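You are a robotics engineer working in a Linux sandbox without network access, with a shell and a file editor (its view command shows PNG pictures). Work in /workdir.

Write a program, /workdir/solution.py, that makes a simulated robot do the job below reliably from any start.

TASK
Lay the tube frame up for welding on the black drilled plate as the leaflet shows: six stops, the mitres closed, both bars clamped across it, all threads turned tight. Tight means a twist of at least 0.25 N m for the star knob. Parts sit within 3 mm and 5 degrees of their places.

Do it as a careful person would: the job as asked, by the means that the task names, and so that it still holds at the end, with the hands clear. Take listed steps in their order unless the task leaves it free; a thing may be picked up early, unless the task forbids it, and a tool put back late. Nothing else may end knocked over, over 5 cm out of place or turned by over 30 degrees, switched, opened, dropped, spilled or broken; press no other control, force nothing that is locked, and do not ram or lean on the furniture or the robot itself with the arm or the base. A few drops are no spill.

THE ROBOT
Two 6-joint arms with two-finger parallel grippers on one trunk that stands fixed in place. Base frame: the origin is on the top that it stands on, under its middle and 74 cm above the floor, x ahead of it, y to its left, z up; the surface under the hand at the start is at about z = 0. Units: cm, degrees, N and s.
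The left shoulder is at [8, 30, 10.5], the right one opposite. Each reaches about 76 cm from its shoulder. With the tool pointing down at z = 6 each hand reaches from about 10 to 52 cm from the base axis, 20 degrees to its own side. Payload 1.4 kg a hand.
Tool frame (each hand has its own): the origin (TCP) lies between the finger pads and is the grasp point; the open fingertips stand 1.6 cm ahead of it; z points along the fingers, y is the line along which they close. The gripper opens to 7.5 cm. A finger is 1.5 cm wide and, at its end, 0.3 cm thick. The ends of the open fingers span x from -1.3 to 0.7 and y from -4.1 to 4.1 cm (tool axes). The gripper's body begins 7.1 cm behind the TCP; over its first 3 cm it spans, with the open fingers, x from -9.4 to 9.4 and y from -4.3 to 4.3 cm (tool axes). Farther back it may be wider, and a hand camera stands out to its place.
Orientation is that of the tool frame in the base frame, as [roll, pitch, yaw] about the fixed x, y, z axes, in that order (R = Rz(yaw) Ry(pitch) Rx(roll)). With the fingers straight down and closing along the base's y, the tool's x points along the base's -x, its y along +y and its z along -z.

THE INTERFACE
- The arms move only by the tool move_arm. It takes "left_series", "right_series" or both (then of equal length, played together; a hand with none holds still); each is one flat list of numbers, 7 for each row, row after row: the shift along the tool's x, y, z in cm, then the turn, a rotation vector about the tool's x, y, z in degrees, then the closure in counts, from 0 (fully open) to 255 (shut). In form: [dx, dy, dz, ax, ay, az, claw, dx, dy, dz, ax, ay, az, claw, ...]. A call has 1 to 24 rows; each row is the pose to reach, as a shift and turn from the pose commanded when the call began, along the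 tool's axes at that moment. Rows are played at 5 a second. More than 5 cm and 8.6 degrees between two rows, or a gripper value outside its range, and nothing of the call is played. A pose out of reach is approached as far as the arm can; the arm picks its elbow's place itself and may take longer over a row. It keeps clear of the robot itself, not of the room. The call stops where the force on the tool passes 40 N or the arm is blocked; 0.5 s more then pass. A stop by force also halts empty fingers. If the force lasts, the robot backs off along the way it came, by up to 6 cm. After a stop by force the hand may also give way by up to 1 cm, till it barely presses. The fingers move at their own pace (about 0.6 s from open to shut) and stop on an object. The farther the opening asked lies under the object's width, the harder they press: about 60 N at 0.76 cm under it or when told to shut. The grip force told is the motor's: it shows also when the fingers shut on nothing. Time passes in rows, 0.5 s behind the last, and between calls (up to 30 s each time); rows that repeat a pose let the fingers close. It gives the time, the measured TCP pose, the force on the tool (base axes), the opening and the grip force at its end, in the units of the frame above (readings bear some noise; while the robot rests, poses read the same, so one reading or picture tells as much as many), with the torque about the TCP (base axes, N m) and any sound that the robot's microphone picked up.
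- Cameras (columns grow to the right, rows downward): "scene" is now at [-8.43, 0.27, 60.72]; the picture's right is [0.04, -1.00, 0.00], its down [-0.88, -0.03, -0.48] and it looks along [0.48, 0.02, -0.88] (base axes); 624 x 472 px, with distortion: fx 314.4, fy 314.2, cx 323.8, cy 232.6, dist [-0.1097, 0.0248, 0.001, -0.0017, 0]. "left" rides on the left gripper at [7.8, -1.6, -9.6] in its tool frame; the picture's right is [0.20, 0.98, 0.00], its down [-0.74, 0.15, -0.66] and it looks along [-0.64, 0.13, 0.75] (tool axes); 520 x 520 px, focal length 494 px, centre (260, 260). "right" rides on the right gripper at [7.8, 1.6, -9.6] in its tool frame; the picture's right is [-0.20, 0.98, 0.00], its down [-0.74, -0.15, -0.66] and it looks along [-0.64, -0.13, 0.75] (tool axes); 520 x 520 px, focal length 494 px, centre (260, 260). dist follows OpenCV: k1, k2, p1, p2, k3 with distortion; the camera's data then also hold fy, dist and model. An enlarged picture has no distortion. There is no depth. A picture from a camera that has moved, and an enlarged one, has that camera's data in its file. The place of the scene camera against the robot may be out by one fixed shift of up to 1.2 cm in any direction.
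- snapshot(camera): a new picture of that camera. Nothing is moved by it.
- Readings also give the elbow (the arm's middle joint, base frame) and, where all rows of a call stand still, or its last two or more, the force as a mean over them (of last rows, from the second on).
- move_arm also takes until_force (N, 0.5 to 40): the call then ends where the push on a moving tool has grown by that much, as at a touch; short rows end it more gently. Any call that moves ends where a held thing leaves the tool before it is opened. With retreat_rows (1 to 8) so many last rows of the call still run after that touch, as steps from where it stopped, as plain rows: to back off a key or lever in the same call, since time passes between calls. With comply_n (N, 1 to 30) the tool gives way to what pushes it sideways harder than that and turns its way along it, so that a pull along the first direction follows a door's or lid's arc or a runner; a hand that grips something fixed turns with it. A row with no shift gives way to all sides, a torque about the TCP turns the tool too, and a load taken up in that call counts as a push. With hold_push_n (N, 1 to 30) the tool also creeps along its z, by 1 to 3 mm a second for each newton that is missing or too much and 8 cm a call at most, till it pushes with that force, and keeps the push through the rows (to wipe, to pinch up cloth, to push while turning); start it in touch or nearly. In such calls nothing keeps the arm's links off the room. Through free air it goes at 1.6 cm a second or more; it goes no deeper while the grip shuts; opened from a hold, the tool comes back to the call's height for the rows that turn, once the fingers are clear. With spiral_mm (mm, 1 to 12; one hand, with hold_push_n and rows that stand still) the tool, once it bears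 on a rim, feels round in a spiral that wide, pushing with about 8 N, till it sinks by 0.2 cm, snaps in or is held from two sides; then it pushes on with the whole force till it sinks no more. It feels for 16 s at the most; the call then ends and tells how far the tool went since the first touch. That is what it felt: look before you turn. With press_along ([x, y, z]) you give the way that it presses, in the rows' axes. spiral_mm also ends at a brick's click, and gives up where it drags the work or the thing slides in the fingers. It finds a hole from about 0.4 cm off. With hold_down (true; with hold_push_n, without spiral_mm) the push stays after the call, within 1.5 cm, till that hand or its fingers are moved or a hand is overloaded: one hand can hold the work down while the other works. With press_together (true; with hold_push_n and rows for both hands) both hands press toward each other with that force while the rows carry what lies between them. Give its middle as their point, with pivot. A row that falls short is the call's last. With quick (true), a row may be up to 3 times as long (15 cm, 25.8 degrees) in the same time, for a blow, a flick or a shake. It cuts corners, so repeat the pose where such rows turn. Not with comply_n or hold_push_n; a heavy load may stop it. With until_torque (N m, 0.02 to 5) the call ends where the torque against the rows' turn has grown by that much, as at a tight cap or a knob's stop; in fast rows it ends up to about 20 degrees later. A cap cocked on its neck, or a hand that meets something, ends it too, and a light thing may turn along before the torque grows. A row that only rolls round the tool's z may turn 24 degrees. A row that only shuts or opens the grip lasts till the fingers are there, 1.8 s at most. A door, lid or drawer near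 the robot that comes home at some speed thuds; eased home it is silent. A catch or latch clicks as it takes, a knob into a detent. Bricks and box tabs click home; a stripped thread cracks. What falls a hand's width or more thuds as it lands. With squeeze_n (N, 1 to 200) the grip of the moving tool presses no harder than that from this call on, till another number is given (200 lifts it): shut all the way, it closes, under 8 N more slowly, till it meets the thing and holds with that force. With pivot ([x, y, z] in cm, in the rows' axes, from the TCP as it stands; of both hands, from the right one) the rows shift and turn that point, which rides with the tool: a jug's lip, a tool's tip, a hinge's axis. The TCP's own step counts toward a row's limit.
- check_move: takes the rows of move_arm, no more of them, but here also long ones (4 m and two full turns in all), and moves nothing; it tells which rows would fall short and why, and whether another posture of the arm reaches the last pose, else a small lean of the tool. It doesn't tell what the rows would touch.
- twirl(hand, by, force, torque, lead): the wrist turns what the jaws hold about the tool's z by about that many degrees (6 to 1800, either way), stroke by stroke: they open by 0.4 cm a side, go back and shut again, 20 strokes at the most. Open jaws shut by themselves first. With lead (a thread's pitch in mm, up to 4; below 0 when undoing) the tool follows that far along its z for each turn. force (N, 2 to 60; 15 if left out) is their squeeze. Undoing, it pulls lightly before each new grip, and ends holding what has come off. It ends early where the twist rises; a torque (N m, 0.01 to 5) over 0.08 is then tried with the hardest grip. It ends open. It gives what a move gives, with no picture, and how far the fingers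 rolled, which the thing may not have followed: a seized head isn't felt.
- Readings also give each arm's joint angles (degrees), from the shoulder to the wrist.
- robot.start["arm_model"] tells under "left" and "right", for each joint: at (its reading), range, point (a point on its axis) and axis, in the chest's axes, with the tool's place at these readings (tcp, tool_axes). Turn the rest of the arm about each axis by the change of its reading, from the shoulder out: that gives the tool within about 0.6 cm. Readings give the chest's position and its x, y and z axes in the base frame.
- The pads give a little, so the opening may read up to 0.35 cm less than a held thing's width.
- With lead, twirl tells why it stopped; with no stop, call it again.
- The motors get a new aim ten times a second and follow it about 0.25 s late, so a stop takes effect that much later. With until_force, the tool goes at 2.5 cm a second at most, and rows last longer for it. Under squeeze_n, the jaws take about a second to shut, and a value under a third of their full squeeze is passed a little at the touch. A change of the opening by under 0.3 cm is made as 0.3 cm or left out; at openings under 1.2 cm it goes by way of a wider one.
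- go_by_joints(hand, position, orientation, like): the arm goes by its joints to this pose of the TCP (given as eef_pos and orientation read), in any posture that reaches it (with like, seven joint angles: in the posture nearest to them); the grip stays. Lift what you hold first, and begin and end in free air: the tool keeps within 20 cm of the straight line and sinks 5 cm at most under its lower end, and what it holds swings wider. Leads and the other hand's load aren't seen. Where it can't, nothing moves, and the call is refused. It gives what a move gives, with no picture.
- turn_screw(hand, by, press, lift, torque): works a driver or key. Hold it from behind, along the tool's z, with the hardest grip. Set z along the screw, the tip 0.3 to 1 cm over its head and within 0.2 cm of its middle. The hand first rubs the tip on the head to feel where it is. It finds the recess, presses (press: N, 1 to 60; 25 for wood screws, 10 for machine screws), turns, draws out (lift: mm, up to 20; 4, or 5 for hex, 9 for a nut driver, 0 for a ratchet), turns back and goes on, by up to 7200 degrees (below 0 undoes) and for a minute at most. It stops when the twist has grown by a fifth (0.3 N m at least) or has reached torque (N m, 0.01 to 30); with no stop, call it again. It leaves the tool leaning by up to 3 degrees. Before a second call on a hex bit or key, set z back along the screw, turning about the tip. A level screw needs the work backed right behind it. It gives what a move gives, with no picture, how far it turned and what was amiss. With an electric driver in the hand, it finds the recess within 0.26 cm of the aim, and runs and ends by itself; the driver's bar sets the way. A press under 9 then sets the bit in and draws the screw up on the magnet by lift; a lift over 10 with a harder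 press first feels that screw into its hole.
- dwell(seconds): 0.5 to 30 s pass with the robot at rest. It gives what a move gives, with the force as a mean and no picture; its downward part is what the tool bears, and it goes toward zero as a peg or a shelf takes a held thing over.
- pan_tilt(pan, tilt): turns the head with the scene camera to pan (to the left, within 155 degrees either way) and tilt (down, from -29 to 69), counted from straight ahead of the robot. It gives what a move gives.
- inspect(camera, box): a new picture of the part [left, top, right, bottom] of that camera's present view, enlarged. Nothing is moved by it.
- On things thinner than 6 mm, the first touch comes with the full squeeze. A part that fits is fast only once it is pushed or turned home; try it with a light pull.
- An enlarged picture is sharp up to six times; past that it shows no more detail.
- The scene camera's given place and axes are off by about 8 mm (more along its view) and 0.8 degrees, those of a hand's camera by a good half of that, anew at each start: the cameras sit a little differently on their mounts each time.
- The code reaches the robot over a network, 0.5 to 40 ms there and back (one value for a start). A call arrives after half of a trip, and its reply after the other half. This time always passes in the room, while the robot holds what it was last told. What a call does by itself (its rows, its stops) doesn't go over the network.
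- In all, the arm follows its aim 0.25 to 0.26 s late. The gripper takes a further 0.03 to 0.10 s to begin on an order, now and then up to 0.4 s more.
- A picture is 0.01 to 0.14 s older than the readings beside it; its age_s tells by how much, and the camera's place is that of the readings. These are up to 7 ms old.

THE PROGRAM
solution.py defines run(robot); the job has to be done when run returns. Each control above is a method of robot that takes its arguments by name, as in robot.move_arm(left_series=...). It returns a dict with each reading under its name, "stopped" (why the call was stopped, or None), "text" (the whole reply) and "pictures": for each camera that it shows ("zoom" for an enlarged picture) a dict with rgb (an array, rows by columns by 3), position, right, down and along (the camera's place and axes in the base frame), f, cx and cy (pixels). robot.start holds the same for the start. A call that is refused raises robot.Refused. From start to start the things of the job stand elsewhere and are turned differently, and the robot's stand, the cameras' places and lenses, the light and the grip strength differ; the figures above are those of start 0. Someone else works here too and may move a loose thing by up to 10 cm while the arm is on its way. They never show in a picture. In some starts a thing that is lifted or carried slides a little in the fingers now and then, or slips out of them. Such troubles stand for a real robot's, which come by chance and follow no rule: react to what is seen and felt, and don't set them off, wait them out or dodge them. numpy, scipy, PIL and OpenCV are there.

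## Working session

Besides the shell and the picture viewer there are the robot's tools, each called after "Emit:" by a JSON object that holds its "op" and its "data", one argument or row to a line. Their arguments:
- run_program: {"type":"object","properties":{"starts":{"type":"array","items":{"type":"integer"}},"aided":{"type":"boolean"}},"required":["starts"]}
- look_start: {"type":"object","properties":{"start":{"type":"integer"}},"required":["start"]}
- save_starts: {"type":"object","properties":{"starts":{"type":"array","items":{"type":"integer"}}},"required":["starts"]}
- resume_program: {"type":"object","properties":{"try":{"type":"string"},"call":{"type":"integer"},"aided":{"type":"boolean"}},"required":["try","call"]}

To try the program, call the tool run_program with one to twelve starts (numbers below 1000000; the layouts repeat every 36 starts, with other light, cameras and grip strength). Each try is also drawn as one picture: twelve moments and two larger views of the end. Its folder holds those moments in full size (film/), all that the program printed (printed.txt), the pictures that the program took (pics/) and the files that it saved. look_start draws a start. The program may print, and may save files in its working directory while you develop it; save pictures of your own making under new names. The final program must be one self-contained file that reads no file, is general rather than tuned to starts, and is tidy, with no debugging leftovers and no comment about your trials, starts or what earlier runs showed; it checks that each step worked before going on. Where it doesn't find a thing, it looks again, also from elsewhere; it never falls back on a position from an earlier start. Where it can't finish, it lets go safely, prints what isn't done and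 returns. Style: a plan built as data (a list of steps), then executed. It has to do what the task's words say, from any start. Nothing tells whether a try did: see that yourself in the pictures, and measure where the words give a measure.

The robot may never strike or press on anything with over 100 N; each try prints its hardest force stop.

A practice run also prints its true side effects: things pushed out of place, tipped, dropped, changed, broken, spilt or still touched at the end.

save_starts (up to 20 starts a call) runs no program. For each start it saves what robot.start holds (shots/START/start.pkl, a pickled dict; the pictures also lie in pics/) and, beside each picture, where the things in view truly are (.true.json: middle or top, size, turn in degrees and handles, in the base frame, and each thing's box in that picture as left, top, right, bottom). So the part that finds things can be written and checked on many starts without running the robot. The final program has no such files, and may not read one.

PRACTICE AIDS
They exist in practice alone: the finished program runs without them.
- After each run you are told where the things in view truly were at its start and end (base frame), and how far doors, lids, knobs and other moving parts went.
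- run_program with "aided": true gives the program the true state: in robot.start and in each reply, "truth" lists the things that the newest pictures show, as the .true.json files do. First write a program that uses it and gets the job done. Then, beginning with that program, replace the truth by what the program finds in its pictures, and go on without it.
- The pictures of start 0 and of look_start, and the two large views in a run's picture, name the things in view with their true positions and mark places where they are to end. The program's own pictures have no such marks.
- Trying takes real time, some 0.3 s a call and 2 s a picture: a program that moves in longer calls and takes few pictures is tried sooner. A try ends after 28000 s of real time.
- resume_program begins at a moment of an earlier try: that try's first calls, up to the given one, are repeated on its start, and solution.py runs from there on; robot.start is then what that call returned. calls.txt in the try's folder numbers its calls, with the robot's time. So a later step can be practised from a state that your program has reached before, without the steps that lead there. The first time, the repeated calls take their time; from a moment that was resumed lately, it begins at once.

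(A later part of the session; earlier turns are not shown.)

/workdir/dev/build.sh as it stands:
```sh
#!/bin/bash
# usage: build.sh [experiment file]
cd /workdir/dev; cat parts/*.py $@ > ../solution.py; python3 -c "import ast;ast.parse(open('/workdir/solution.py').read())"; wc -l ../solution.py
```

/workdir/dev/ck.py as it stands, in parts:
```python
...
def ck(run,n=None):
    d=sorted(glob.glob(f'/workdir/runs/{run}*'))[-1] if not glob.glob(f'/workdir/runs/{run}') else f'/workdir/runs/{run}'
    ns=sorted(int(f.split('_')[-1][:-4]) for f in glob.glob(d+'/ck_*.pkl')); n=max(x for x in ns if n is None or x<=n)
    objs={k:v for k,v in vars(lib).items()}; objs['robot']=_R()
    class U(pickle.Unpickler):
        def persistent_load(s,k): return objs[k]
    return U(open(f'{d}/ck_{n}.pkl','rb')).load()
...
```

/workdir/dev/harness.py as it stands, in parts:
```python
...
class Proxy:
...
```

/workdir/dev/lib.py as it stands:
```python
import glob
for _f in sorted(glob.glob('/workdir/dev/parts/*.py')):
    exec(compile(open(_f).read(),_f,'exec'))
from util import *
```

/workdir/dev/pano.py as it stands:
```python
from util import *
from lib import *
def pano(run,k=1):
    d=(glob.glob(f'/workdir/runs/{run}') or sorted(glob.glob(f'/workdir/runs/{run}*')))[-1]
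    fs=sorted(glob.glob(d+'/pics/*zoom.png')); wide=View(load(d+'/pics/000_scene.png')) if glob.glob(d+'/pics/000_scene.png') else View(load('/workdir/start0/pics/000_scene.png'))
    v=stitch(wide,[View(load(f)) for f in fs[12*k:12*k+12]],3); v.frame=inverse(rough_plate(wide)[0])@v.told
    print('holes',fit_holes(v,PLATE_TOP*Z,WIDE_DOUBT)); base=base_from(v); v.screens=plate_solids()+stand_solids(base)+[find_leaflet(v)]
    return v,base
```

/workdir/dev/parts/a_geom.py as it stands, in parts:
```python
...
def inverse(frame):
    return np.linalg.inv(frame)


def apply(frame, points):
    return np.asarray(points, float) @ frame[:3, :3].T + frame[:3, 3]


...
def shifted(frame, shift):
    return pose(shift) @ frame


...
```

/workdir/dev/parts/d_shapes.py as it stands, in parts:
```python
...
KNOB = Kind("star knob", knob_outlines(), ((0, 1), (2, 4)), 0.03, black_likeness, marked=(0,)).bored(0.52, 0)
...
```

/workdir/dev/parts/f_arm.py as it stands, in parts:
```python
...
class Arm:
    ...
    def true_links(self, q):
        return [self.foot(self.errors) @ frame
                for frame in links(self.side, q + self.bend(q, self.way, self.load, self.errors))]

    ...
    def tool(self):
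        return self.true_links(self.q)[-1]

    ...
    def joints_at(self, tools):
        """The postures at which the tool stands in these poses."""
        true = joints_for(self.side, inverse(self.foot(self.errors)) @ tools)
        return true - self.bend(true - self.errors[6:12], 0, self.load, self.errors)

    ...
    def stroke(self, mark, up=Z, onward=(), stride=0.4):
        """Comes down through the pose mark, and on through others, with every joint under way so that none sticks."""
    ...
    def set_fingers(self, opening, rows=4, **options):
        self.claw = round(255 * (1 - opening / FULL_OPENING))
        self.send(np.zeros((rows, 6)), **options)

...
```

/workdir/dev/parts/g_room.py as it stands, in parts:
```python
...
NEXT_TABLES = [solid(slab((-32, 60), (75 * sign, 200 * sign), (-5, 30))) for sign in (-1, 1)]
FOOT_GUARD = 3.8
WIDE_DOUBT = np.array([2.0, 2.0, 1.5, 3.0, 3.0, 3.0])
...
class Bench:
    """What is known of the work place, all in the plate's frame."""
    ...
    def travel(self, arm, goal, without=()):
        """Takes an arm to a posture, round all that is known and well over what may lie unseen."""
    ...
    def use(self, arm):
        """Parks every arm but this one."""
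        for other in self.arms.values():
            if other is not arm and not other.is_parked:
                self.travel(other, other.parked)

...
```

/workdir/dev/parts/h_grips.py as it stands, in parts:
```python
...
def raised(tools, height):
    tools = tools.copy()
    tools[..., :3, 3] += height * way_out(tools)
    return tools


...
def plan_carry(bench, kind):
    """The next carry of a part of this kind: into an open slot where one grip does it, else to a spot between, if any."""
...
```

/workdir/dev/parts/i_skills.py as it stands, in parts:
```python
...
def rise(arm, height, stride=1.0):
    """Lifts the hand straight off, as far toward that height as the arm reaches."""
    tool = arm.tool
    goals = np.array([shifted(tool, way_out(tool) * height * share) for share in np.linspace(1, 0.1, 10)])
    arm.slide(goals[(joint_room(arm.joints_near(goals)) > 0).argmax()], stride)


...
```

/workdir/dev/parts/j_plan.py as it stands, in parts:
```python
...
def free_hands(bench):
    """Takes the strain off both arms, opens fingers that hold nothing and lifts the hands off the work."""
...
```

```bash
cd /workdir/dev; nproc; cat > /tmp/a6.py <<'E'
import sys; sys.path.insert(0,'/workdir/dev')
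from ck import *
b=ck('050_start230',750); print(b.arms['left'].q.round(2).tolist(), b.arms['left'].opening)
b=ck('050_start230',675); b.failures=[]
c=plan_carry(b,KNOB); print(c.arm.side,c.number,c.cost,apply(inverse(b.base),c.slot[:3,3]))
E
OMP_NUM_THREADS=1 python3 /tmp/a6.py; (for g in "0 1 2 3 4 5 6 7 8" "9 10 11 12 13 14 15 16 17" "18 19 20 21 22 23 24 25 26" "27 28 29 30 31 32 33 34 35"; do OMP_NUM_THREADS=1 python3 fb.py redo $g > "/tmp/fb_${g%% *}.txt" 2>&1 & done; wait); cat /tmp/fb_0.txt /tmp/fb_9.txt /tmp/fb_18.txt /tmp/fb_27.txt | cut -c1-260
```

```text
2
[-84.0, 23.6, 103.11, 14.13, -13.49, -15.51] 3.84
left 1 27.498997098599528 [33.338  5.391  8.4  ]
24s 0: n=13  EXTRA(star knob,[ 23.8 -43.    1.5],0.90) err 0.52
39s 1: n=12  MISS('star k', 51.2, -38.7, 1.5, -165.0, 0) EXTRA(star knob,[ 53.1 -38.1   1.5],0.95) EXTRA(short tube,[43.5 58.3  1.3],0.90) EXTRA(stop pin,[ 30.5 -43.9   2.7],0.83) err 1.84
27s 2: n=13  [stop p (7.0, -7.5) tilt 0/0 m0.53] EXTRA(stop pin,[ 29.2 -43.3   2.7],0.82) err 0.47
27s 3: n=14  [stop p (14.6, -32.6) tilt 90/90 m0.84] [orange (16.8, -47.1) tilt 0/0 m0.46] err 1.52
23s 4: n=13  EXTRA(short tube,[39.4 54.9  1.2],0.85) err 0.79
24s 5: n=14  err 0.81
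33s 6: n=13  EXTRA(stop pin,[ 33.8 -46.6   2.7],0.84) err 1.05
29s 7: n=14  err 0.42
30s 8: n=14  err 1.49
33s 9: n=14  [stop p (35.4, -29.5) tilt 24/24 m0.85] err 1.05
39s 10: n=13  EXTRA(short tube,[48.  56.7  1.2],0.81) err 0.60
28s 11: n=13  MISS('stop p', 6.9, -45.4, 2.7, 149.0, 0) EXTRA(stop pin,[ 40.5 -83.2   2.7],0.79) err 0.61
36s 12: n=13  EXTRA(stop pin,[ 16.4 -51.2   2.7],0.85) err 1.10
36s 13: n=13  EXTRA(stop pin,[ 17.9 -58.8   2.7],0.86) err 1.24
33s 14: n=13  [stop p (22.8, -18.7) tilt 27/22 m0.67] EXTRA(stop pin,[ 28.1 -48.    2.7],0.81) err 1.23
35s 15: n=14  err 1.28
34s 16: n=14  err 1.52
12s 17: n=13  [stop p (42.9, -38.1) tilt 90/90 m0.56] MISS('orange', 5.4, -44.5, 0.7, -96.0, 0) [orange (11.8, -60.9) tilt 0/0 m0.53] EXTRA(star knob,[ 44.4 -59.2   1.5],0.99) err 1.43
33s 18: n=11  [stop p (15.8, -15.2) tilt 90/90 m0.67] EXTRA(star knob,[ 26.3 -44.3   1.5],0.98) EXTRA(stop pin,[ 33.7 -53.8   2.7],0.83) EXTRA(short tube,[30.7 48.7  1.2],0.73) err 1.28
19s 19: n=14  MISS('stop p', 63.6, -33.3, 2.7, 97.0, 0) MISS('short ', 37.0, 27.6, 1.3, 2.0, 0) MISS('short ', 46.3, 41.1, 1.3, -172.0, 0) EXTRA(short tube,[47.7 39.4  1.2],0.96) EXTRA(short tube,[38.3 26.   1.2],0.91) EXTRA(stop pin,[ 64.2 -35.3   2.7],0.80) 
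32s 20: n=12  [stop p (19.2, -23.5) tilt 22/22 m0.85] MISS('orange', 8.2, -43.3, 0.7, 73.0, 0) EXTRA(stop pin,[ 20.5 -45.4   2.7],0.85) EXTRA(stop pin,[ 27.4 -44.5   2.7],0.83) err 0.67
28s 21: n=13  EXTRA(stop pin,[ 31.3 -68.2   2.7],0.78) err 0.82
28s 22: n=13  MISS('stop p', 5.7, -59.7, 2.7, -60.0, 0) [orange (13.5, -55.0) tilt 0/0 m0.57] EXTRA(star knob,[ 25.7 -81.6   1.5],0.89) err 0.97
37s 23: n=14  err 1.00
31s 24: n=14  [stop p (14.1, -8.6) tilt 90/90 m0.73] err 1.41
28s 25: n=14  err 0.35
36s 26: n=13  EXTRA(short tube,[27.5 49.7  1.2],0.80) err 1.12
26s 27: n=14  err 0.99
31s 28: n=12  [stop p (35.0, -42.7) tilt 90/90 m0.71] EXTRA(clamp bar,[ 19.  -40.1   0.7],0.77) EXTRA(stop pin,[ 54.6 -44.7   2.7],0.84) err 1.40
23s 29: n=14  err 0.81
36s 30: n=14  [stop p (33.8, -8.6) tilt 24/24 m0.86] [stop p (45.2, -18.4) tilt 90/90 m0.84] err 1.66
33s 31: n=14  [orange (17.3, -35.4) tilt 0/0 m0.40] err 1.17
31s 32: n=14  err 0.52
36s 33: n=14  [stop p (2.1, -16.6) tilt 0/0 m0.52] err 0.61
32s 34: n=14  err 0.99
24s 35: n=14  err 0.62
```

```bash
cd /workdir/dev; sed -i 's/^FOOT_GUARD = 3.8/FOOT_GUARD = 4.2/' parts/g_room.py; cat > expG.py <<'E'

def _run(robot):
    bench=Bench(robot); bench.use(None); arm=bench.arms['left']
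    q=np.array([-84.0, 23.6, 103.11, 14.13, -13.49, -15.51]); tool=arm.true_links(q)[-1]
    arm.set_fingers(6.7)
    bench.travel(arm,arm.joints_at(raised(tool,7)))
    try: arm.stroke(shifted(tool,2*Z),Z,[tool])
    except Setback as e: print('down',e)
    print(arm.q); arm.set_fingers(0.0,5)
    try: rise(arm,6.0)
    except Setback as e: print('rise',e)
    print(arm.q,arm.tool[:3,3])
    free_hands(bench); print(arm.q,arm.tool[:3,3])
    bench.use(None); print(arm.q)
def run(robot): _run(Proxy(robot))
E
./build.sh harness.py expG.py
```

```text
3017 ../solution.py
```

Emit:
{"op": "run_program", "data": {
  "starts": [230],
  "aided": true
}}

```text
start 230: the program ran to its end; ended at 94 s after 41 calls; force stops 0; side effects: none; picture: runs/053_start230/film.png
truly, at the start (base frame, cm): stop pin middle [17.1, 0.7, 2.7], turned -62.0 degrees; stop pin middle [50.9, -25.8, 2.7], turned 20.0 degrees; stop pin middle [22.8, -18.7, 2.7], turned -149.0 degrees; stop pin middle [38.0, -44.6, 2.7], turned 173.0 degrees; stop pin middle [56.5, -21.7, 2.7], turned -89.0 degrees; long mitred tube middle [27.8, 23.7, 1.3], turned -171.0 degrees; long mitred tube middle [29.2, 31.1, 1.3], turned -175.0 degrees; short mitred tube middle [25.1, 41.4, 1.3], turned 151.0 degrees; short mitred tube middle [39.5, 52.1, 1.3], turned 1.0 degrees; orange clamp bar middle [30.6, -35.5, 0.7], turned -89.0 degrees; orange clamp bar middle [26.4, -40.0, 0.7], turned -92.0 degrees; star knob middle [8.2, -17.0, 1.5], turned -65.0 degrees; star knob middle [45.2, -22.2, 1.5], turned -67.0 degrees; frame leaflet middle [63.9, 4.0, 13.3], turned -86.0 degrees
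truly, at the end (base frame, cm): stop pin middle [17.1, 0.7, 2.7], turned -62.0 degrees; stop pin middle [50.9, -25.8, 2.7], turned 20.0 degrees; stop pin middle [22.8, -18.7, 2.7], turned -149.0 degrees; stop pin middle [38.0, -44.6, 2.7], turned 173.0 degrees; stop pin middle [56.5, -21.7, 2.7], turned -89.0 degrees; stop pin middle [27.6, -48.9, 2.7], turned -64.0 degrees; long mitred tube middle [27.8, 23.7, 1.3], turned -171.0 degrees; long mitred tube middle [29.2, 31.1, 1.3], turned -175.0 degrees; short mitred tube middle [25.1, 41.4, 1.3], turned 151.0 degrees; short mitred tube middle [39.5, 52.1, 1.3], turned 1.0 degrees; orange clamp bar middle [30.6, -35.5, 0.7], turned -89.0 degrees; orange clamp bar middle [26.4, -40.0, 0.7], turned -92.0 degrees; star knob middle [8.3, -16.6, 1.5], turned -65.0 degrees; star knob middle [45.2, -22.2, 1.5], turned -67.0 degrees
[-84.    23.59 103.44  13.93 -13.3  -15.49]
rise the left hand cannot get to a pose on its way
[-83.89  23.59 102.72  15.92 -13.29 -15.3 ] [-25.09 -16.87   2.4 ]
[-83.66  20.3   95.79  26.59 -13.68 -15.78] [-24.97 -16.75   7.14]
[146.31  38.12  33.74  57.94  -0.07   0.31]
```

```bash
cd /workdir/runs/053_start230; cat printed.txt; grep TEXT trace.txt | cut -c1-260
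```

```text
[-84.    23.59 103.44  13.93 -13.3  -15.49]
rise the left hand cannot get to a pose on its way
[-83.89  23.59 102.72  15.92 -13.29 -15.3 ] [-25.09 -16.87   2.4 ]
[-83.66  20.3   95.79  26.59 -13.68 -15.78] [-24.97 -16.75   7.14]
[146.31  38.12  33.74  57.94  -0.07   0.31]
[29] TEXT move_arm ["left hand out of reach, approached as far as the arm can: row 1 (row 1: the arm would meet the robot's body; short by 1.2 cm and 1.0 degrees)"]
[31] TEXT move_arm ["left hand out of reach, approached as far as the arm can: row 1 (row 1: the arm would meet the robot's body; short by 1.6 cm and 1.0 degrees)"]
```

```bash
cd /workdir/dev; cat parts/a_geom.py parts/b_view.py parts/c_plate.py
```

```text
import math
import re
from contextlib import suppress
from dataclasses import dataclass, replace
from functools import cached_property, lru_cache, partial, reduce
from itertools import product

import cv2
import numpy as np
from scipy.optimize import linear_sum_assignment
from scipy.sparse.csgraph import dijkstra
from scipy.spatial import ConvexHull
from scipy.spatial.transform import Rotation

# ---------------------------------------------------------------- geometry

X, Y, Z = np.eye(3)


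def norm(vector):
    return float(np.linalg.norm(vector))


def unit(vector):
    return vector / (np.linalg.norm(vector, axis=-1, keepdims=True) + 1e-12)


def wrap(angle, period=360.0):
    return (angle + period / 2) % period - period / 2


def heading(vector):
    return np.degrees(np.arctan2(vector[..., 1], vector[..., 0]))


def angle_between(first, second):
    return np.degrees(np.arccos(np.clip((unit(first) * unit(second)).sum(-1), -1, 1)))


def turn(vector):
    """Rotation matrix of a rotation vector in degrees."""
    return cv2.Rodrigues(np.radians(np.asarray(vector, float)))[0]


def turn_vector(matrix):
    vectors = Rotation.from_matrix(matrix[..., :3, :3].reshape(-1, 3, 3)).as_rotvec()
    return np.degrees(vectors).reshape(matrix.shape[:-2] + (3,))


def turn_onto(first, second):
    """Shortest rotation that takes one direction onto another."""
    axis = np.cross(first, second)
    return turn(unit(axis if norm(axis) > 1e-9 else np.cross(first, (0.6, 0.8, 0))) * angle_between(first, second))


def pose(position=(0, 0, 0), rotation=None):
    result = np.eye(4)
    result[:3, 3] = position
    if rotation is not None:
        result[:3, :3] = rotation
    return result


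def hinge(axis, angles, position=(0, 0, 0)):
    """Poses that are turned about x, y or z (axis 0, 1 or 2) by each of the angles."""
    angles = np.radians(angles)
    result = np.tile(pose(position), angles.shape + (1, 1))
    a, b = (axis + 1) % 3, (axis + 2) % 3
    result[..., a, a] = result[..., b, b] = np.cos(angles)
    result[..., b, a] = np.sin(angles)
    result[..., a, b] = -np.sin(angles)
    return result


def flat_pose(x, y, z, yaw):
    return hinge(2, yaw, (x, y, z))


def inverse(frame):
    return np.linalg.inv(frame)


def apply(frame, points):
    return np.asarray(points, float) @ frame[:3, :3].T + frame[:3, 3]


def nudge(step):
    """Small motion from three shifts (cm) and three turns (degrees)."""
    return pose(step[:3], turn(step[3:6]))


def nudge_about(pivot, step):
    return pivot @ nudge(step) @ inverse(pivot)


def step_of(motion):
    return np.concatenate([motion[..., :3, 3], turn_vector(motion)], -1)


def shifted(frame, shift):
    return pose(shift) @ frame


def between(first, second, share):
    return first @ nudge(step_of(inverse(first) @ second) * share)


def gap(first, second):
    """Distance (cm) and angle (degrees) between two poses."""
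    step = step_of(inverse(first) @ second)
    return norm(step[:3]), norm(step[3:])


def ring(radius, z, count):
    angles = np.arange(count) * 2 * np.pi / count
    return np.stack([radius * np.cos(angles), radius * np.sin(angles), np.full(count, float(z))], 1)


def solve(residual, start, spread, scale, rounds=6):
    """Robust Gauss-Newton fit of parameters that are believed within spread of zero; also gives their certainty."""
    value, spread = np.array(start, float), np.asarray(spread, float)
    for _ in range(rounds):
        error = residual(value)
        slope = np.stack([(residual(value + 1e-3 * axis) - error) / 1e-3 for axis in np.eye(len(value))], 1)
        weight = 1 / (scale ** 2 + error ** 2) / (1 + (error / (3 * scale)) ** 2)
        certainty = slope.T @ (slope * weight[:, None]) + np.diag(spread ** -2.0)
        step = np.linalg.solve(certainty, slope.T @ (weight * error) + value / spread ** 2)
        value -= step
        if np.abs(step).max() < 1e-3:
            break
    return value, certainty


# ---------------------------------------------------------------- solids
# A solid is convex and is kept as its outward planes; a slab is given by its eight corners.


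def slab(xs, ys, zs, top_xs=None, top_ys=None):
    """Corners of a box, whose face at the second z may have other spans."""
    spans = ((xs, ys), (top_xs or xs, top_ys or ys))
    return np.array([[[(x, y, z) for x in span[0]] for y in span[1]] for z, span in zip(zs, spans)], float)


def skin_of(corners, spacing):
    """Points all over a slab's faces."""
    counts = [math.ceil(np.linalg.norm(np.diff(corners, axis=k), axis=3).max() / spacing) + 1 for k in range(3)]
    shares = [np.stack([1 - share, share], 1) for share in (np.linspace(0, 1, count) for count in counts)]
    outer = np.ones(counts, bool)
    outer[1:-1, 1:-1, 1:-1] = False
    return np.einsum("ia,jb,kc,abcd->ijkd", *shares, corners)[outer]


def solid(corners):
    return np.unique(ConvexHull(np.reshape(corners, (-1, 3))).equations.round(5), axis=0)


def post(radius, low, high):
    return solid([ring(radius * 1.035, z, 12) for z in (low, high)])


def moved(planes, frame):
    return planes @ inverse(frame)


def distance_to(solids, points):
    """Distance of each point from the nearest solid, negative inside; a little short near corners and far off."""
    flat = np.reshape(points, (-1, 3)).T.astype(np.float32)
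    nearest = np.full(flat.shape[1], 99.0, np.float32)
    for planes in solids:
        planes = planes.astype(np.float32)
        few = planes if len(planes) < 10 else planes[[*planes[:, :3].argmax(0), *planes[:, :3].argmin(0)]]
        distance = (few[:, :3] @ flat + few[:, 3:]).max(0)
        if few is not planes:
            close = distance < np.minimum(nearest, 5)
            distance[close] = (planes[:, :3] @ flat[:, close] + planes[:, 3:]).max(0)
        nearest = np.minimum(nearest, distance)
    return nearest.reshape(np.shape(points)[:-1])


def in_batches(function, rows, size):
    """The function's results for all the rows, worked out for so many at a time to spare memory."""
    return np.concatenate([function(rows[first:first + size]) for first in range(0, len(rows), size)])


def screened(solids, points, eye, margin):
    """Which points lie behind a solid, grown by margin, as seen from the eye."""
    hidden, columns = np.zeros(len(points), bool), np.vstack([np.transpose(points), np.ones(len(points))])
    for planes in solids:
        start, end = planes @ columns - margin, planes[:, :3] @ eye + planes[:, 3] - margin
        near = np.flatnonzero((start[end > 0] <= 0).all(0))
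        if len(near):
            rate = end[:, None] - start[:, near]
            cross = -start[:, near] / np.where(np.abs(rate) < 1e-9, 1e-9, rate)
            first, last = np.where(rate <= -1e-9, cross, 0).max(0), np.where(rate > -1e-9, cross, 1).min(0)
            hidden[near] |= first.clip(0) < last.clip(None, 1)
    return hidden


# ---------------------------------------------------------------- kinematics
# Joints: pan, shoulder, elbow, wrist, swing, roll, counted alike on both arms.

SIDES = {"left": 1, "right": -1}
ARM_FOOT = np.array([6.0, 30.0, 0.0])
SHOULDER = np.array([2.0, 0.0, 10.5])
UPPER_ARM = np.array([0.0, 0.0, 26.4])
FOREARM = np.array([24.5, 0.0, 6.0])
WRIST = np.array([0.0, 0.0, -7.4])
HAND = np.array([-4.4, 0.0, -16.63])
FINGERS_DOWN = np.diag([-1.0, 1.0, -1.0])
JOINT_AXES = (2, 1, 1, 1, 0, 2)
JOINT_ZERO = (0, 0, 90, 90, 0, 0)
JOINT_LOW = np.array([-148.0, -88.0, 20.0, -88.0, -88.0, -118.0])
JOINT_HIGH = np.array([148.0, 118.0, 175.0, 88.0, 88.0, 118.0])
LINK_MASSES = [(1, 1.47, (0, 0, 13)), (2, 0.98, (12, 0, 5)), (3, 0.47, (0, 0, -5)), (4, 0.4, (0, 0, 0)),
               (5, 0.8, (0.5, 0, -5))]
LINK_SLABS = [slab((-4, 5), (-4, 4), (0, 13.5)),
              slab((-3.5, 3.5), (-3.5, 3.5), (-3, 29.5), None, (-5, 5)),
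              slab((-3.5, 27), (-3.7, 3.7), (2, 9.5)),
              slab((-3.5, 9.5), (-3.5, 3.5), (-11, 3.5), (-3.5, 4))]
GRAVITY = -9.81 * Z
FINGER_TIP = 1.6
FULL_OPENING = 7.5


def arm_foot(side):
    return ARM_FOOT * (1, SIDES[side], 1)


def links(side, q):
    """Frames of the six joints and of the tool."""
    frames = [np.eye(4)]
    for k, offset in enumerate((arm_foot(side), SHOULDER, UPPER_ARM, FOREARM, WRIST, 0 * Z)):
        frames.append(frames[-1] @ hinge(JOINT_AXES[k], np.asarray(q)[..., k] - JOINT_ZERO[k], offset))
    return frames[1:] + [frames[-1] @ pose(HAND, FINGERS_DOWN)]


def forward(side, q):
    return links(side, q)[-1]


def joints_for(side, tool):
    """Joint angles for tool poses, elbow up; not a number where the arm is too short."""
    hand = tool @ inverse(pose(HAND, FINGERS_DOWN))
    centre = hand[..., :3, 3] - arm_foot(side)
    pan = heading(centre)
    local = hinge(2, -pan) @ hand
    pitch = np.arctan2(local[..., 0, 2], local[..., 2, 2])
    swing = -np.arcsin(np.clip(local[..., 1, 2], -1, 1))
    roll = np.arctan2(local[..., 1, 0], local[..., 1, 1])
    out = np.hypot(centre[..., 0], centre[..., 1]) - WRIST[2] * np.sin(pitch) - SHOULDER[0]
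    up = centre[..., 2] - WRIST[2] * np.cos(pitch) - SHOULDER[2]
    upper, fore = norm(UPPER_ARM), norm(FOREARM)
    cosine = (out * out + up * up - upper * upper - fore * fore) / (2 * upper * fore)
    bend = np.arccos(np.where(np.abs(cosine) > 1, np.nan, cosine))
    shoulder = np.arctan2(out, up) - np.arctan2(fore * np.sin(bend), upper + fore * cosine)
    elbow = bend + math.atan2(FOREARM[2], FOREARM[0])
    return np.degrees(np.stack([np.radians(pan), shoulder, elbow, pitch + np.pi - shoulder - elbow, swing, roll], -1))


def joint_room(q):
    """Degrees left to the nearest joint limit."""
    return np.nan_to_num(np.minimum(q - JOINT_LOW, JOINT_HIGH - q).min(-1), nan=-90.0)


def torques_of(frames, link, centre, force):
    """Torques (N m) that a force on a point of one link puts on the joints."""
    point = (frames[link][..., :3, :3] @ np.asarray(centre, float)[..., None])[..., 0] + frames[link][..., :3, 3]
    return np.stack([(np.cross(point - frame[..., :3, 3], force) * frame[..., :3, axis]).sum(-1) * (k <= link) / 100
                     for k, (frame, axis) in enumerate(zip(frames, JOINT_AXES))], -1)


def joint_loads(side, q, load):
    """Torques from the arm's weight and from a load: a point in the tool frame and the force on it."""
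    frames = links(side, q)
    return (sum(torques_of(frames, link, centre, mass * GRAVITY) for link, mass, centre in LINK_MASSES)
            + torques_of(frames, 6, load[..., :3], load[..., 3:]))


def tool_pose(position, yaw, lean=0.0):
    """Fingers down, the hand camera looking toward yaw, the fingertips leaning that way."""
    return pose(position, turn(Z * yaw) @ turn(Y * -lean) @ FINGERS_DOWN)


def hand_slabs(opening):
    """The two fingers, the rails, the motor and the camera, in the tool frame."""
    inner = opening / 2
    rails = max(4.3, inner + 2.4)
    return [slab((-0.5, 0.7), (s * inner, s * (inner + 0.35)), (FINGER_TIP, -4.3),
                 (-9.4, 0.7), (s * inner, s * (inner + 2.0))) for s in (-1, 1)] + [
        slab((-9.4, 0.7), (-rails, rails), (-8.5, -4.3)),
        slab((-7.4, -1.4), (-3, 3), (-20, -8.5)),
        slab((-1.4, 9.6), (-3, 3), (-12.6, -9.2))]

# ---------------------------------------------------------------- pictures


class View:
    """A picture; frame is its camera's pose in the frame worked in, screens are solids that may hide things."""

    def __init__(self, picture):
        self.rgb = np.asarray(picture["rgb"], np.uint8)
        self.height, self.width = self.rgb.shape[:2]
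        self.focal = np.array([picture["f"], picture.get("fy", picture["f"])], float)
        self.centre = np.array([picture["cx"], picture["cy"]], float) - 0.5
        self.lens = np.array(picture.get("dist", np.zeros(5)), float)
        axes = np.array([picture["right"], picture["down"], picture["along"]], float).T
        self.told = pose(picture["position"], Rotation.from_matrix(axes).as_matrix())
        self.frame = self.told
        self.screens = []

    @cached_property
    def colour(self):
        return cv2.GaussianBlur(self.rgb.astype(np.float32), (0, 0), 0.8)

    @cached_property
    def grey(self):
        return self.colour.mean(2)

    @cached_property
    def shade(self):
        return cv2.log(self.colour + 25)

    @cached_property
    def table(self):
        """A small picture of the colour that the bare table has, or would have, all over the view."""
        pixels = level_grid((0, 0), (self.width, self.height), 0, 100 / self.width)[..., :2].swapaxes(0, 1)
        points, colours = self.on_level(pixels, 0), sample(self.colour, pixels)
        red, green, blue = np.moveaxis(np.log(colours + 3), -1, 0)
        tan = (np.abs(points[..., :2]) < (34, 56)).all(-1) & ~on_plate(self.on_level(pixels, PLATE_TOP), 2)
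        tan &= (red - blue > 0.15) & (red - green < 0.3) & (red > 3.5)
        if tan.mean() < 0.02:
            return np.full_like(colours, (150, 130, 97))
        tan &= red - blue > np.median((red - blue)[tan]) - 0.1
        sums, counts = (cv2.GaussianBlur(np.float32(layer), (0, 0), 5) for layer in (colours * tan[..., None], tan))
        return (sums + 0.03 * np.median(colours[tan], 0)) / (counts[..., None] + 0.03)

    def likeness(self, measure, pixels):
        """How well the pixels agree with a colour, which is measured against the table's."""
        return measure(sample(self.colour, pixels), sample(self.table, pixels * 100 / self.width))

    def project(self, points, frame=None):
        frame = self.frame if frame is None else frame
        local = (np.asarray(points, float) - frame[:3, 3]) @ frame[:3, :3]
        flat = local[..., :2] / np.maximum(local[..., 2:], 1e-3)
        if self.lens.any():
            k1, k2, p1, p2, _ = self.lens
            x, y = flat[..., 0], flat[..., 1]
            r2 = np.minimum(x * x + y * y, 2.5)
            scale = 1 + k1 * r2 + k2 * r2 * r2
            flat = np.stack([x * scale + 2 * p1 * x * y + p2 * (r2 + 2 * x * x),
                             y * scale + 2 * p2 * x * y + p1 * (r2 + 2 * y * y)], -1)
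        return flat * self.focal + self.centre

    def rays(self, pixels):
        flat = (np.asarray(pixels, float) - self.centre) / self.focal
        if self.lens.any():
            flat = cv2.undistortPoints(flat.reshape(-1, 1, 2), np.eye(3), self.lens).reshape(flat.shape)
        return unit(np.concatenate([flat, np.ones_like(flat[..., :1])], -1) @ self.frame[:3, :3].T)

    def on_level(self, pixels, z):
        """Where the pixels' rays meet the height z."""
        rays, eye = self.rays(pixels), self.frame[:3, 3]
        return eye + rays * (z - eye[2]) / np.minimum(rays[..., 2:], -1e-3)

    def holds(self, pixels, border=2):
        return ((pixels >= border) & (pixels < (self.width - border, self.height - border))).all(-1)

    def shows(self, points, border=3):
        ahead = (points - self.frame[:3, 3]) @ self.frame[:3, 2] > 2
        return ahead & self.holds(self.project(points), border) & ~screened(self.screens, points, self.frame[:3, 3], 0.15)

    def scale_at(self, point):
        """Pixels to the centimetre."""
        return self.focal[0] / max((point - self.frame[:3, 3]) @ self.frame[:3, 2], 1.0)


def stitch(wide, tiles, zoom):
    """One large picture, along the wide picture's axes, from enlarged ones of the same camera, lit like it."""
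    focal, low = wide.focal[0] * zoom, np.array([-1.25, -0.85])
    size = tuple(int(2 * focal * -edge) for edge in low)
    canvas = np.full(size[::-1] + (3,), 255, np.uint8)
    lens = np.array([[focal, 0, -low[0] * focal], [0, focal, -low[1] * focal], [0, 0, 1]])
    for tile in tiles:
        own = np.array([[tile.focal[0], 0, tile.centre[0]], [0, tile.focal[1], tile.centre[1]], [0, 0, 1]])
        warp = lens @ wide.told[:3, :3].T @ tile.told[:3, :3] @ np.linalg.inv(own)
        inside = cv2.warpPerspective(np.full(tile.rgb.shape[:2], 255, np.uint8), warp, size) == 255
        pixels = level_grid((0, 0), (tile.width, tile.height), 0, 1 / 12)[..., :2].reshape(-1, 2)
        same = wide.project(tile.frame[:3, 3] + tile.rays(pixels), tile.frame @ inverse(tile.told) @ wide.told)
        gain = np.median((sample(wide.colour, same) + 1) / (sample(tile.colour, pixels) + 1), 0)
        canvas[inside] = cv2.warpPerspective(np.clip(tile.rgb * gain, 0, 255), warp, size)[inside]
    right, down, along, position = wide.told[:3].T
    return View(dict(rgb=canvas, f=focal, cx=lens[0, 2] + 0.5, cy=lens[1, 2] + 0.5,
                     right=right, down=down, along=along, position=position))


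def ramp(values, low, high):
    return np.clip((values - low) / (high - low), 0, 1)


def sample(image, pixels):
    pixels = np.clip(np.asarray(pixels, np.float32), -9999, 9999)
    shape = pixels.shape[:-1]
    rows = pixels.reshape(shape[0], -1, 2)
    values = cv2.remap(image, rows, None, cv2.INTER_LINEAR, borderMode=cv2.BORDER_REPLICATE)
    return values.reshape(shape + image.shape[2:])


def level_grid(low, high, z, density):
    xs, ys = (np.arange(low[k], high[k], 1 / density) for k in range(2))
    return np.stack(np.broadcast_arrays(xs[:, None], ys[None, :], float(z)), -1)


def disc(radius):
    span = np.arange(-math.ceil(radius), math.ceil(radius) + 1)
    return np.clip(radius + 0.5 - np.hypot(span[:, None], span[None, :]), 0, 1).astype(np.float32)


def find_edges(image, pixels, normals, reach, rising=0, floor=1.0):
    """Offset along each normal of the best edge within reach, and whether there is one.

    rising: 1 where the picture must grow along the normal, -1 where it must fall, 0 for any change.
    """
    steps = np.arange(-reach - 1.0, reach + 1.01, 0.5)
    profile = sample(image, pixels[:, None] + normals[:, None] * steps[:, None])
    slope = (profile[:, 4:] - profile[:, :-4]) / 2
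    if slope.ndim == 3:
        slope = np.linalg.norm(slope, axis=2) / math.sqrt(slope.shape[2])
    else:
        rising = np.broadcast_to(rising, len(pixels))[:, None]
        slope = np.where(rising == 0, np.abs(slope), slope * rising)
    steps = steps[2:-2]
    peak = (slope[:, 1:-1] >= slope[:, :-2]) & (slope[:, 1:-1] > slope[:, 2:])
    best = (peak * slope[:, 1:-1] * (1 - 0.5 * (steps[1:-1] / reach) ** 2)).argmax(1) + 1
    row = np.arange(len(pixels))
    before, top, after = slope[row, best - 1], slope[row, best], slope[row, best + 1]
    offset = steps[best] + 0.25 * np.clip((before - after) / np.minimum(before - 2 * top + after, -1e-6), -2, 2)
    return offset, peak[row, best - 1] & (top > floor)


def normals_of(pixels, ahead, inside):
    """Unit normals of an outline at pixels, which runs on toward ahead; they point away from inside."""
    normals = unit(ahead - pixels)[:, ::-1] * (1, -1)
    return normals * np.sign(((pixels - inside) * normals).sum(1, keepdims=True) + 1e-9)


# ---------------------------------------------------------------- the plate
# Plate frame: origin on the table under the plate's middle, y along its long side.

PLATE_TOP = 4.5
PLATE_HALF = np.array([12.5, 17.5])
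STUD_TOP = 9.5
PITCH = 5.0
HOLE_RADIUS = 0.8
STUDS = [(0.0, -5.0), (0.0, 5.0)]
HOLES = np.array([(PITCH * i, PITCH * j, PLATE_TOP) for i in range(-2, 3) for j in range(-3, 4)
                  if (PITCH * i, PITCH * j) not in STUDS])


def rough_plate(view):
    """Pose of the plate in the view's frame, from the grid of dark holes, and how well it shows."""
    density, low = 3.0, np.array([5.0, -75.0])
    pixels = view.project(level_grid(low, (65, 75), PLATE_TOP, density))
    shade = np.log(sample(view.grey, pixels) + 6)
    inner = cv2.filter2D(shade, -1, disc(0.5 * density) / disc(0.5 * density).sum())
    around = [np.roll(inner, np.round(step[:2]).astype(int), (0, 1)) for step in ring(1.6 * density, 0, 8)]
    holes = np.clip(np.sort(around, 0)[1] - inner, 0, 0.6) * view.holds(pixels)
    holes = cv2.GaussianBlur(holes.astype(np.float32), (0, 0), 1.0)
    best = (0.0, None)
    for yaw in np.arange(-24, 24.1, 1.0):
        steps = np.round(apply(flat_pose(0, 0, 0, yaw), HOLES)[:, :2] * density).astype(int)
        votes = sum(np.roll(holes, -step, (0, 1)) for step in steps) / len(steps)
        cell = np.unravel_index(votes.argmax(), votes.shape)
        if votes[cell] > best[0]:
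            best = (float(votes[cell]), flat_pose(*(low + np.array(cell) / density), 0, yaw))
    return best[1], best[0]


def dark_spots(view):
    """Middles of the round black spots that could be holes; the view's frame is the plate's."""
    size = int(min(view.scale_at(view.on_level(np.array([view.width / 2, view.height * 0.2]), PLATE_TOP)), 45) * 2.2) | 1
    smooth = cv2.GaussianBlur(view.grey, (0, 0), max(0.6, size / 60))
    ground = cv2.morphologyEx(smooth, cv2.MORPH_CLOSE, np.ones((size, size), np.uint8))
    spots = []
    for share in (0.3, 0.45, 0.6):
        mask = (smooth < share * np.minimum(ground, 110)).astype(np.uint8)
        for outline in cv2.findContours(mask, cv2.RETR_LIST, cv2.CHAIN_APPROX_NONE)[0]:
            outline = outline[:, 0].astype(float)
            if len(outline) < 10 or not view.holds(outline, 1).all():
                continue
            flat = view.on_level(outline, PLATE_TOP)[:, :2].astype(np.float32)
            middle, sides, _ = cv2.fitEllipse(flat * 100)
            sides = np.array(sides) / 100
            fill = cv2.contourArea(flat) / (np.pi / 4 * sides.prod() + 1e-9)
            if 1.0 < sides.min() and sides.max() < 2.3 and sides.max() < 1.5 * sides.min() and abs(fill - 1) < 0.08:
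                pixel = view.project(np.append(np.array(middle) / 100, PLATE_TOP))
                if all(norm(pixel - other) > 5 for other in spots):
                    spots.append(pixel)
    return np.array(spots).reshape(-1, 2)


def match_holes(view, anchor, spread, empty):
    """Camera pose that lays the hole grid on the dark spots; it turns about the anchor point."""
    spots = dark_spots(view)
    if len(spots) < 3:
        return None
    pivot, first = pose(anchor), view.frame

    def camera(step):
        return pivot @ nudge(step) @ inverse(pivot) @ first

    seen = view.on_level(spots, PLATE_TOP)
    ground = np.median(sample(view.colour, view.project((seen[:, None] + ring(1.5, 0, 6)).reshape(-1, 3))), 0)
    order = np.argsort(np.linalg.norm(seen - anchor, axis=1))
    starts = [np.zeros(3)]
    for point in seen[order[:3]]:
        starts += [hole - point for hole in empty if norm(hole - point) < 1.5 + 3 * spread[0]]
    best = (0.0, None)
    for shift in starts:
        step = np.append(shift, (0, 0, 0))
        for count, gate in ((3, 1.6), (5, 1.4), (8, 1.0), (40, 0.7), (40, 0.3)):
            view.frame = camera(step)
            apart = np.linalg.norm(view.on_level(spots[order[:count]], PLATE_TOP)[:, None] - empty, axis=2)
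            close = apart.min(1) < gate
            pixels, holes = spots[order[:count]][close], empty[apart.argmin(1)][close]
            if len(holes):
                step, _ = solve(lambda s: (view.project(holes, camera(s)) - pixels).ravel(), step, spread, 4 * gate, 4)
        expected = view.project(empty, camera(step))
        bright = view.holds(expected) & (sample(view.colour, expected)[:, 0] > 1.4 * ground[0])
        score = len(holes) - bright.sum() - 0.1 * ((step / spread) ** 2).sum()
        if len(holes) >= 3 and score > best[0]:
            best = (score, camera(step))
    view.frame = first
    return best[1]


def fit_holes(view, anchor, spread, empty=HOLES, rough=True):
    """Moves the view's camera so that the rims of the holes fit; gives the count of holes that bear it out."""
    first, pivot = view.frame, pose(anchor)
    matched = match_holes(view, anchor, spread, empty) if rough else first
    if matched is None:
        return 0
    change = inverse(pivot) @ matched @ inverse(first) @ pivot
    step = np.append(change[:3, 3], turn_vector(change))

    def camera(s):
        return pivot @ nudge(s) @ inverse(pivot) @ first

    rim = ring(HOLE_RADIUS, 0, 20)
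    points = (empty[:, None] + rim).reshape(-1, 3)
    ahead = (empty[:, None] + rim + 0.01 * np.cross(Z, rim)).reshape(-1, 3)
    middles = np.repeat(empty, len(rim), 0)
    facing = -unit(points - matched[:3, 3])[:, 2] > 0.3
    step = np.append(step, 0.0)
    for reach, scale in ((5, 1.5), (3, 0.6), (2, 0.4)):
        frame = camera(step[:6])
        pixels = view.project(points, frame)
        normals = normals_of(pixels, view.project(ahead, frame), view.project(middles, frame))
        offset, found = find_edges(view.grey, pixels, normals, reach, 1, 2.0)
        dark, light = (sample(view.grey, pixels + normals * (offset[:, None] + d)) for d in (-2.5, 2.5))
        found &= view.holds(pixels, reach + 3) & facing & (dark < 0.6 * light)
        found &= np.repeat(found.reshape(len(empty), -1).mean(1) > 0.45, len(rim))
        if found.sum() < 30:
            return 0
        target, normal, used = (pixels + normals * offset[:, None])[found], normals[found], points[found]

        def residual(s):
            return ((view.project(used, camera(s[:6])) - target) * normal).sum(1) + s[6]

        step, view.certainty = solve(residual, step, np.append(spread, 0.5), scale)
    good = np.zeros(len(points), bool)
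    good[found] = np.abs(residual(step)) < 0.9
    view.frame, view.misfit = camera(step[:6]), float(np.median(np.abs(residual(step))))
    view.bias = step[6]
    return int((good.reshape(len(empty), -1).mean(1) > 0.5).sum())
```

```bash
cd /workdir/dev; sed -n 1,96p parts/d_shapes.py
```

```text
# ---------------------------------------------------------------- the parts
# A part's frame has its origin under its middle; tubes and bars run along x, a tube's long side faces -y.


class Kind:
    """A shape made of outlines stacked along z. A colour gives it away: that of one band, or of whatever faces up."""

    def __init__(self, name, outlines, tiers, mass, likeness, band=None, marked=()):
        self.name, self.mass, self.likeness, self.band = name, mass, likeness, band
        outlines = np.array(outlines, float)
        self.size = np.ptp(outlines, axis=(0, 1))
        self.middle = Z * self.size[2] / 2
        self.oblong = self.size[0] > 1.3 * self.size[1]
        self.tiers = [solid(outlines[first:last + 1]) for first, last in tiers]
        following = np.roll(outlines, -1, 1)
        faces = unit(np.cross(following[:-1] - outlines[:-1], outlines[1:] - outlines[:-1]))
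        faces = np.concatenate([[0 * faces[0] - Z], faces, [0 * faces[0] + Z]])
        edges, paint = [], []
        for level, corner in np.ndindex(outlines.shape[:2]):
            start = outlines[level, corner]
            lines = [(following[level, corner], faces[level, corner], faces[level + 1, corner], level in marked)]
            if level + 1 < len(outlines):
                lines.append((outlines[level + 1, corner], faces[level + 1, corner - 1], faces[level + 1, corner], False))
            for end, one, other, always in lines:
                count = int(np.clip(round(norm(end - start) / 0.3), 1, 32))
                edges += [[*start + (end - start) * (k + 0.5) / count, *unit(end - start), *one, *other, always or self.oblong]
                          for k in range(count)]
        rims = [outlines[0] * (0.95, 0, 1), *outlines, outlines[-1] * (0.95, 0, 1)]
        for level, corner in np.ndindex(faces.shape[:2]):
            along = (following - outlines)[max(level - 1, 0), corner]
            count = max(1, round(norm(along) / 0.8)) * (band in (level, None))
            paint += [[*(rims[level] + rims[level + 1])[corner] / 2 + along * (k + 0.5) / count, *faces[level, corner]]
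                      for k in range(count)]
        self.edges, self.paint = np.array(edges), np.array(paint)
        self.skin = self.edges[np.unique((self.edges[:, :3] / 0.8).round(), axis=0, return_index=True)[1], :3]

    def bored(self, radius, z):
        """Adds the rim of a bore in the top or the bottom."""
        rim, normal = ring(radius, z, 24), Z if z else -Z
        self.edges = np.vstack([self.edges, np.hstack([rim, unit(np.cross(Z, rim)), np.tile([*normal, *normal, 1], (24, 1))])])
        return self

    def outline(self, eye, up):
        """Points and directions of the edges that show from the eye, all in the part's frame."""
        sight = unit(eye - self.edges[:, :3])
        one, other = ((sight * self.edges[:, k:k + 3]).sum(1) for k in (6, 9))
        lit = np.maximum(self.edges[:, 6:9] @ up, self.edges[:, 9:12] @ up) > (0.65 if self.oblong else -2)
        shown = (one * other < 0) | (self.edges[:, 12] > 0) & lit & (np.maximum(one, other) > 0.05)
        edges = self.edges[shown & (np.abs((sight * self.edges[:, 3:6]).sum(1)) < 0.97)]
        edges = edges[~screened(self.tiers, edges[:, :3], eye, -0.08)]
        return edges[:, :3], edges[:, 3:6]

    def painted(self, eye, up):
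        """Points of the telling colour that face the eye."""
        points, normals = self.paint[:, :3], self.paint[:, 3:]
        return points[((unit(eye - points) * normals).sum(1) > 0.25) & (normals @ up > (-2 if self.band else 0.75))]


def tints(colours, table):
    """Logarithms of red over green, green over blue and brightness, each against the table's."""
    red, green, blue = np.moveaxis(np.log((colours + 4) / (table + 4)), -1, 0)
    return red - green, green - blue, (red + green + blue) / 3


def red_likeness(colours, table):
    warm, yellow, _ = tints(colours, table)
    return ramp(warm, 0.15, 0.55) * ramp(yellow - 0.4 * warm, 0.1, -0.1)


def orange_likeness(colours, table):
    warm, yellow, _ = tints(colours, table)
    return ramp(warm, 0.1, 0.25) * ramp(yellow - 0.1 * warm, -0.2, -0.05)


def black_likeness(colours, table):
    warm, yellow, light = tints(colours, table)
    return ramp(light, -0.35, -0.8) * ramp(np.abs(warm + yellow + 0.3), 0.6, 0.35)


def steel_likeness(colours, table):
    warm, yellow, light = tints(colours, table)
    grey = ramp(warm + yellow, -0.04, -0.13) * ramp(warm + yellow, -0.7, -0.55) * ramp(light, -0.85, -0.6)
    return np.maximum(grey, ramp(reduce(np.minimum, np.moveaxis(colours, -1, 0)), 215, 235))


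def blue_likeness(colours, table):
    warm, yellow, _ = tints(colours, table)
    return ramp(warm + yellow, -0.55, -0.75)


def tube_outlines(length):
    half = length / 2
    return [[(-half, -1.25, z), (half, -1.25, z), (half - 2.5, 1.25, z), (2.5 - half, 1.25, z)] for z in (0, 2.5)]
```

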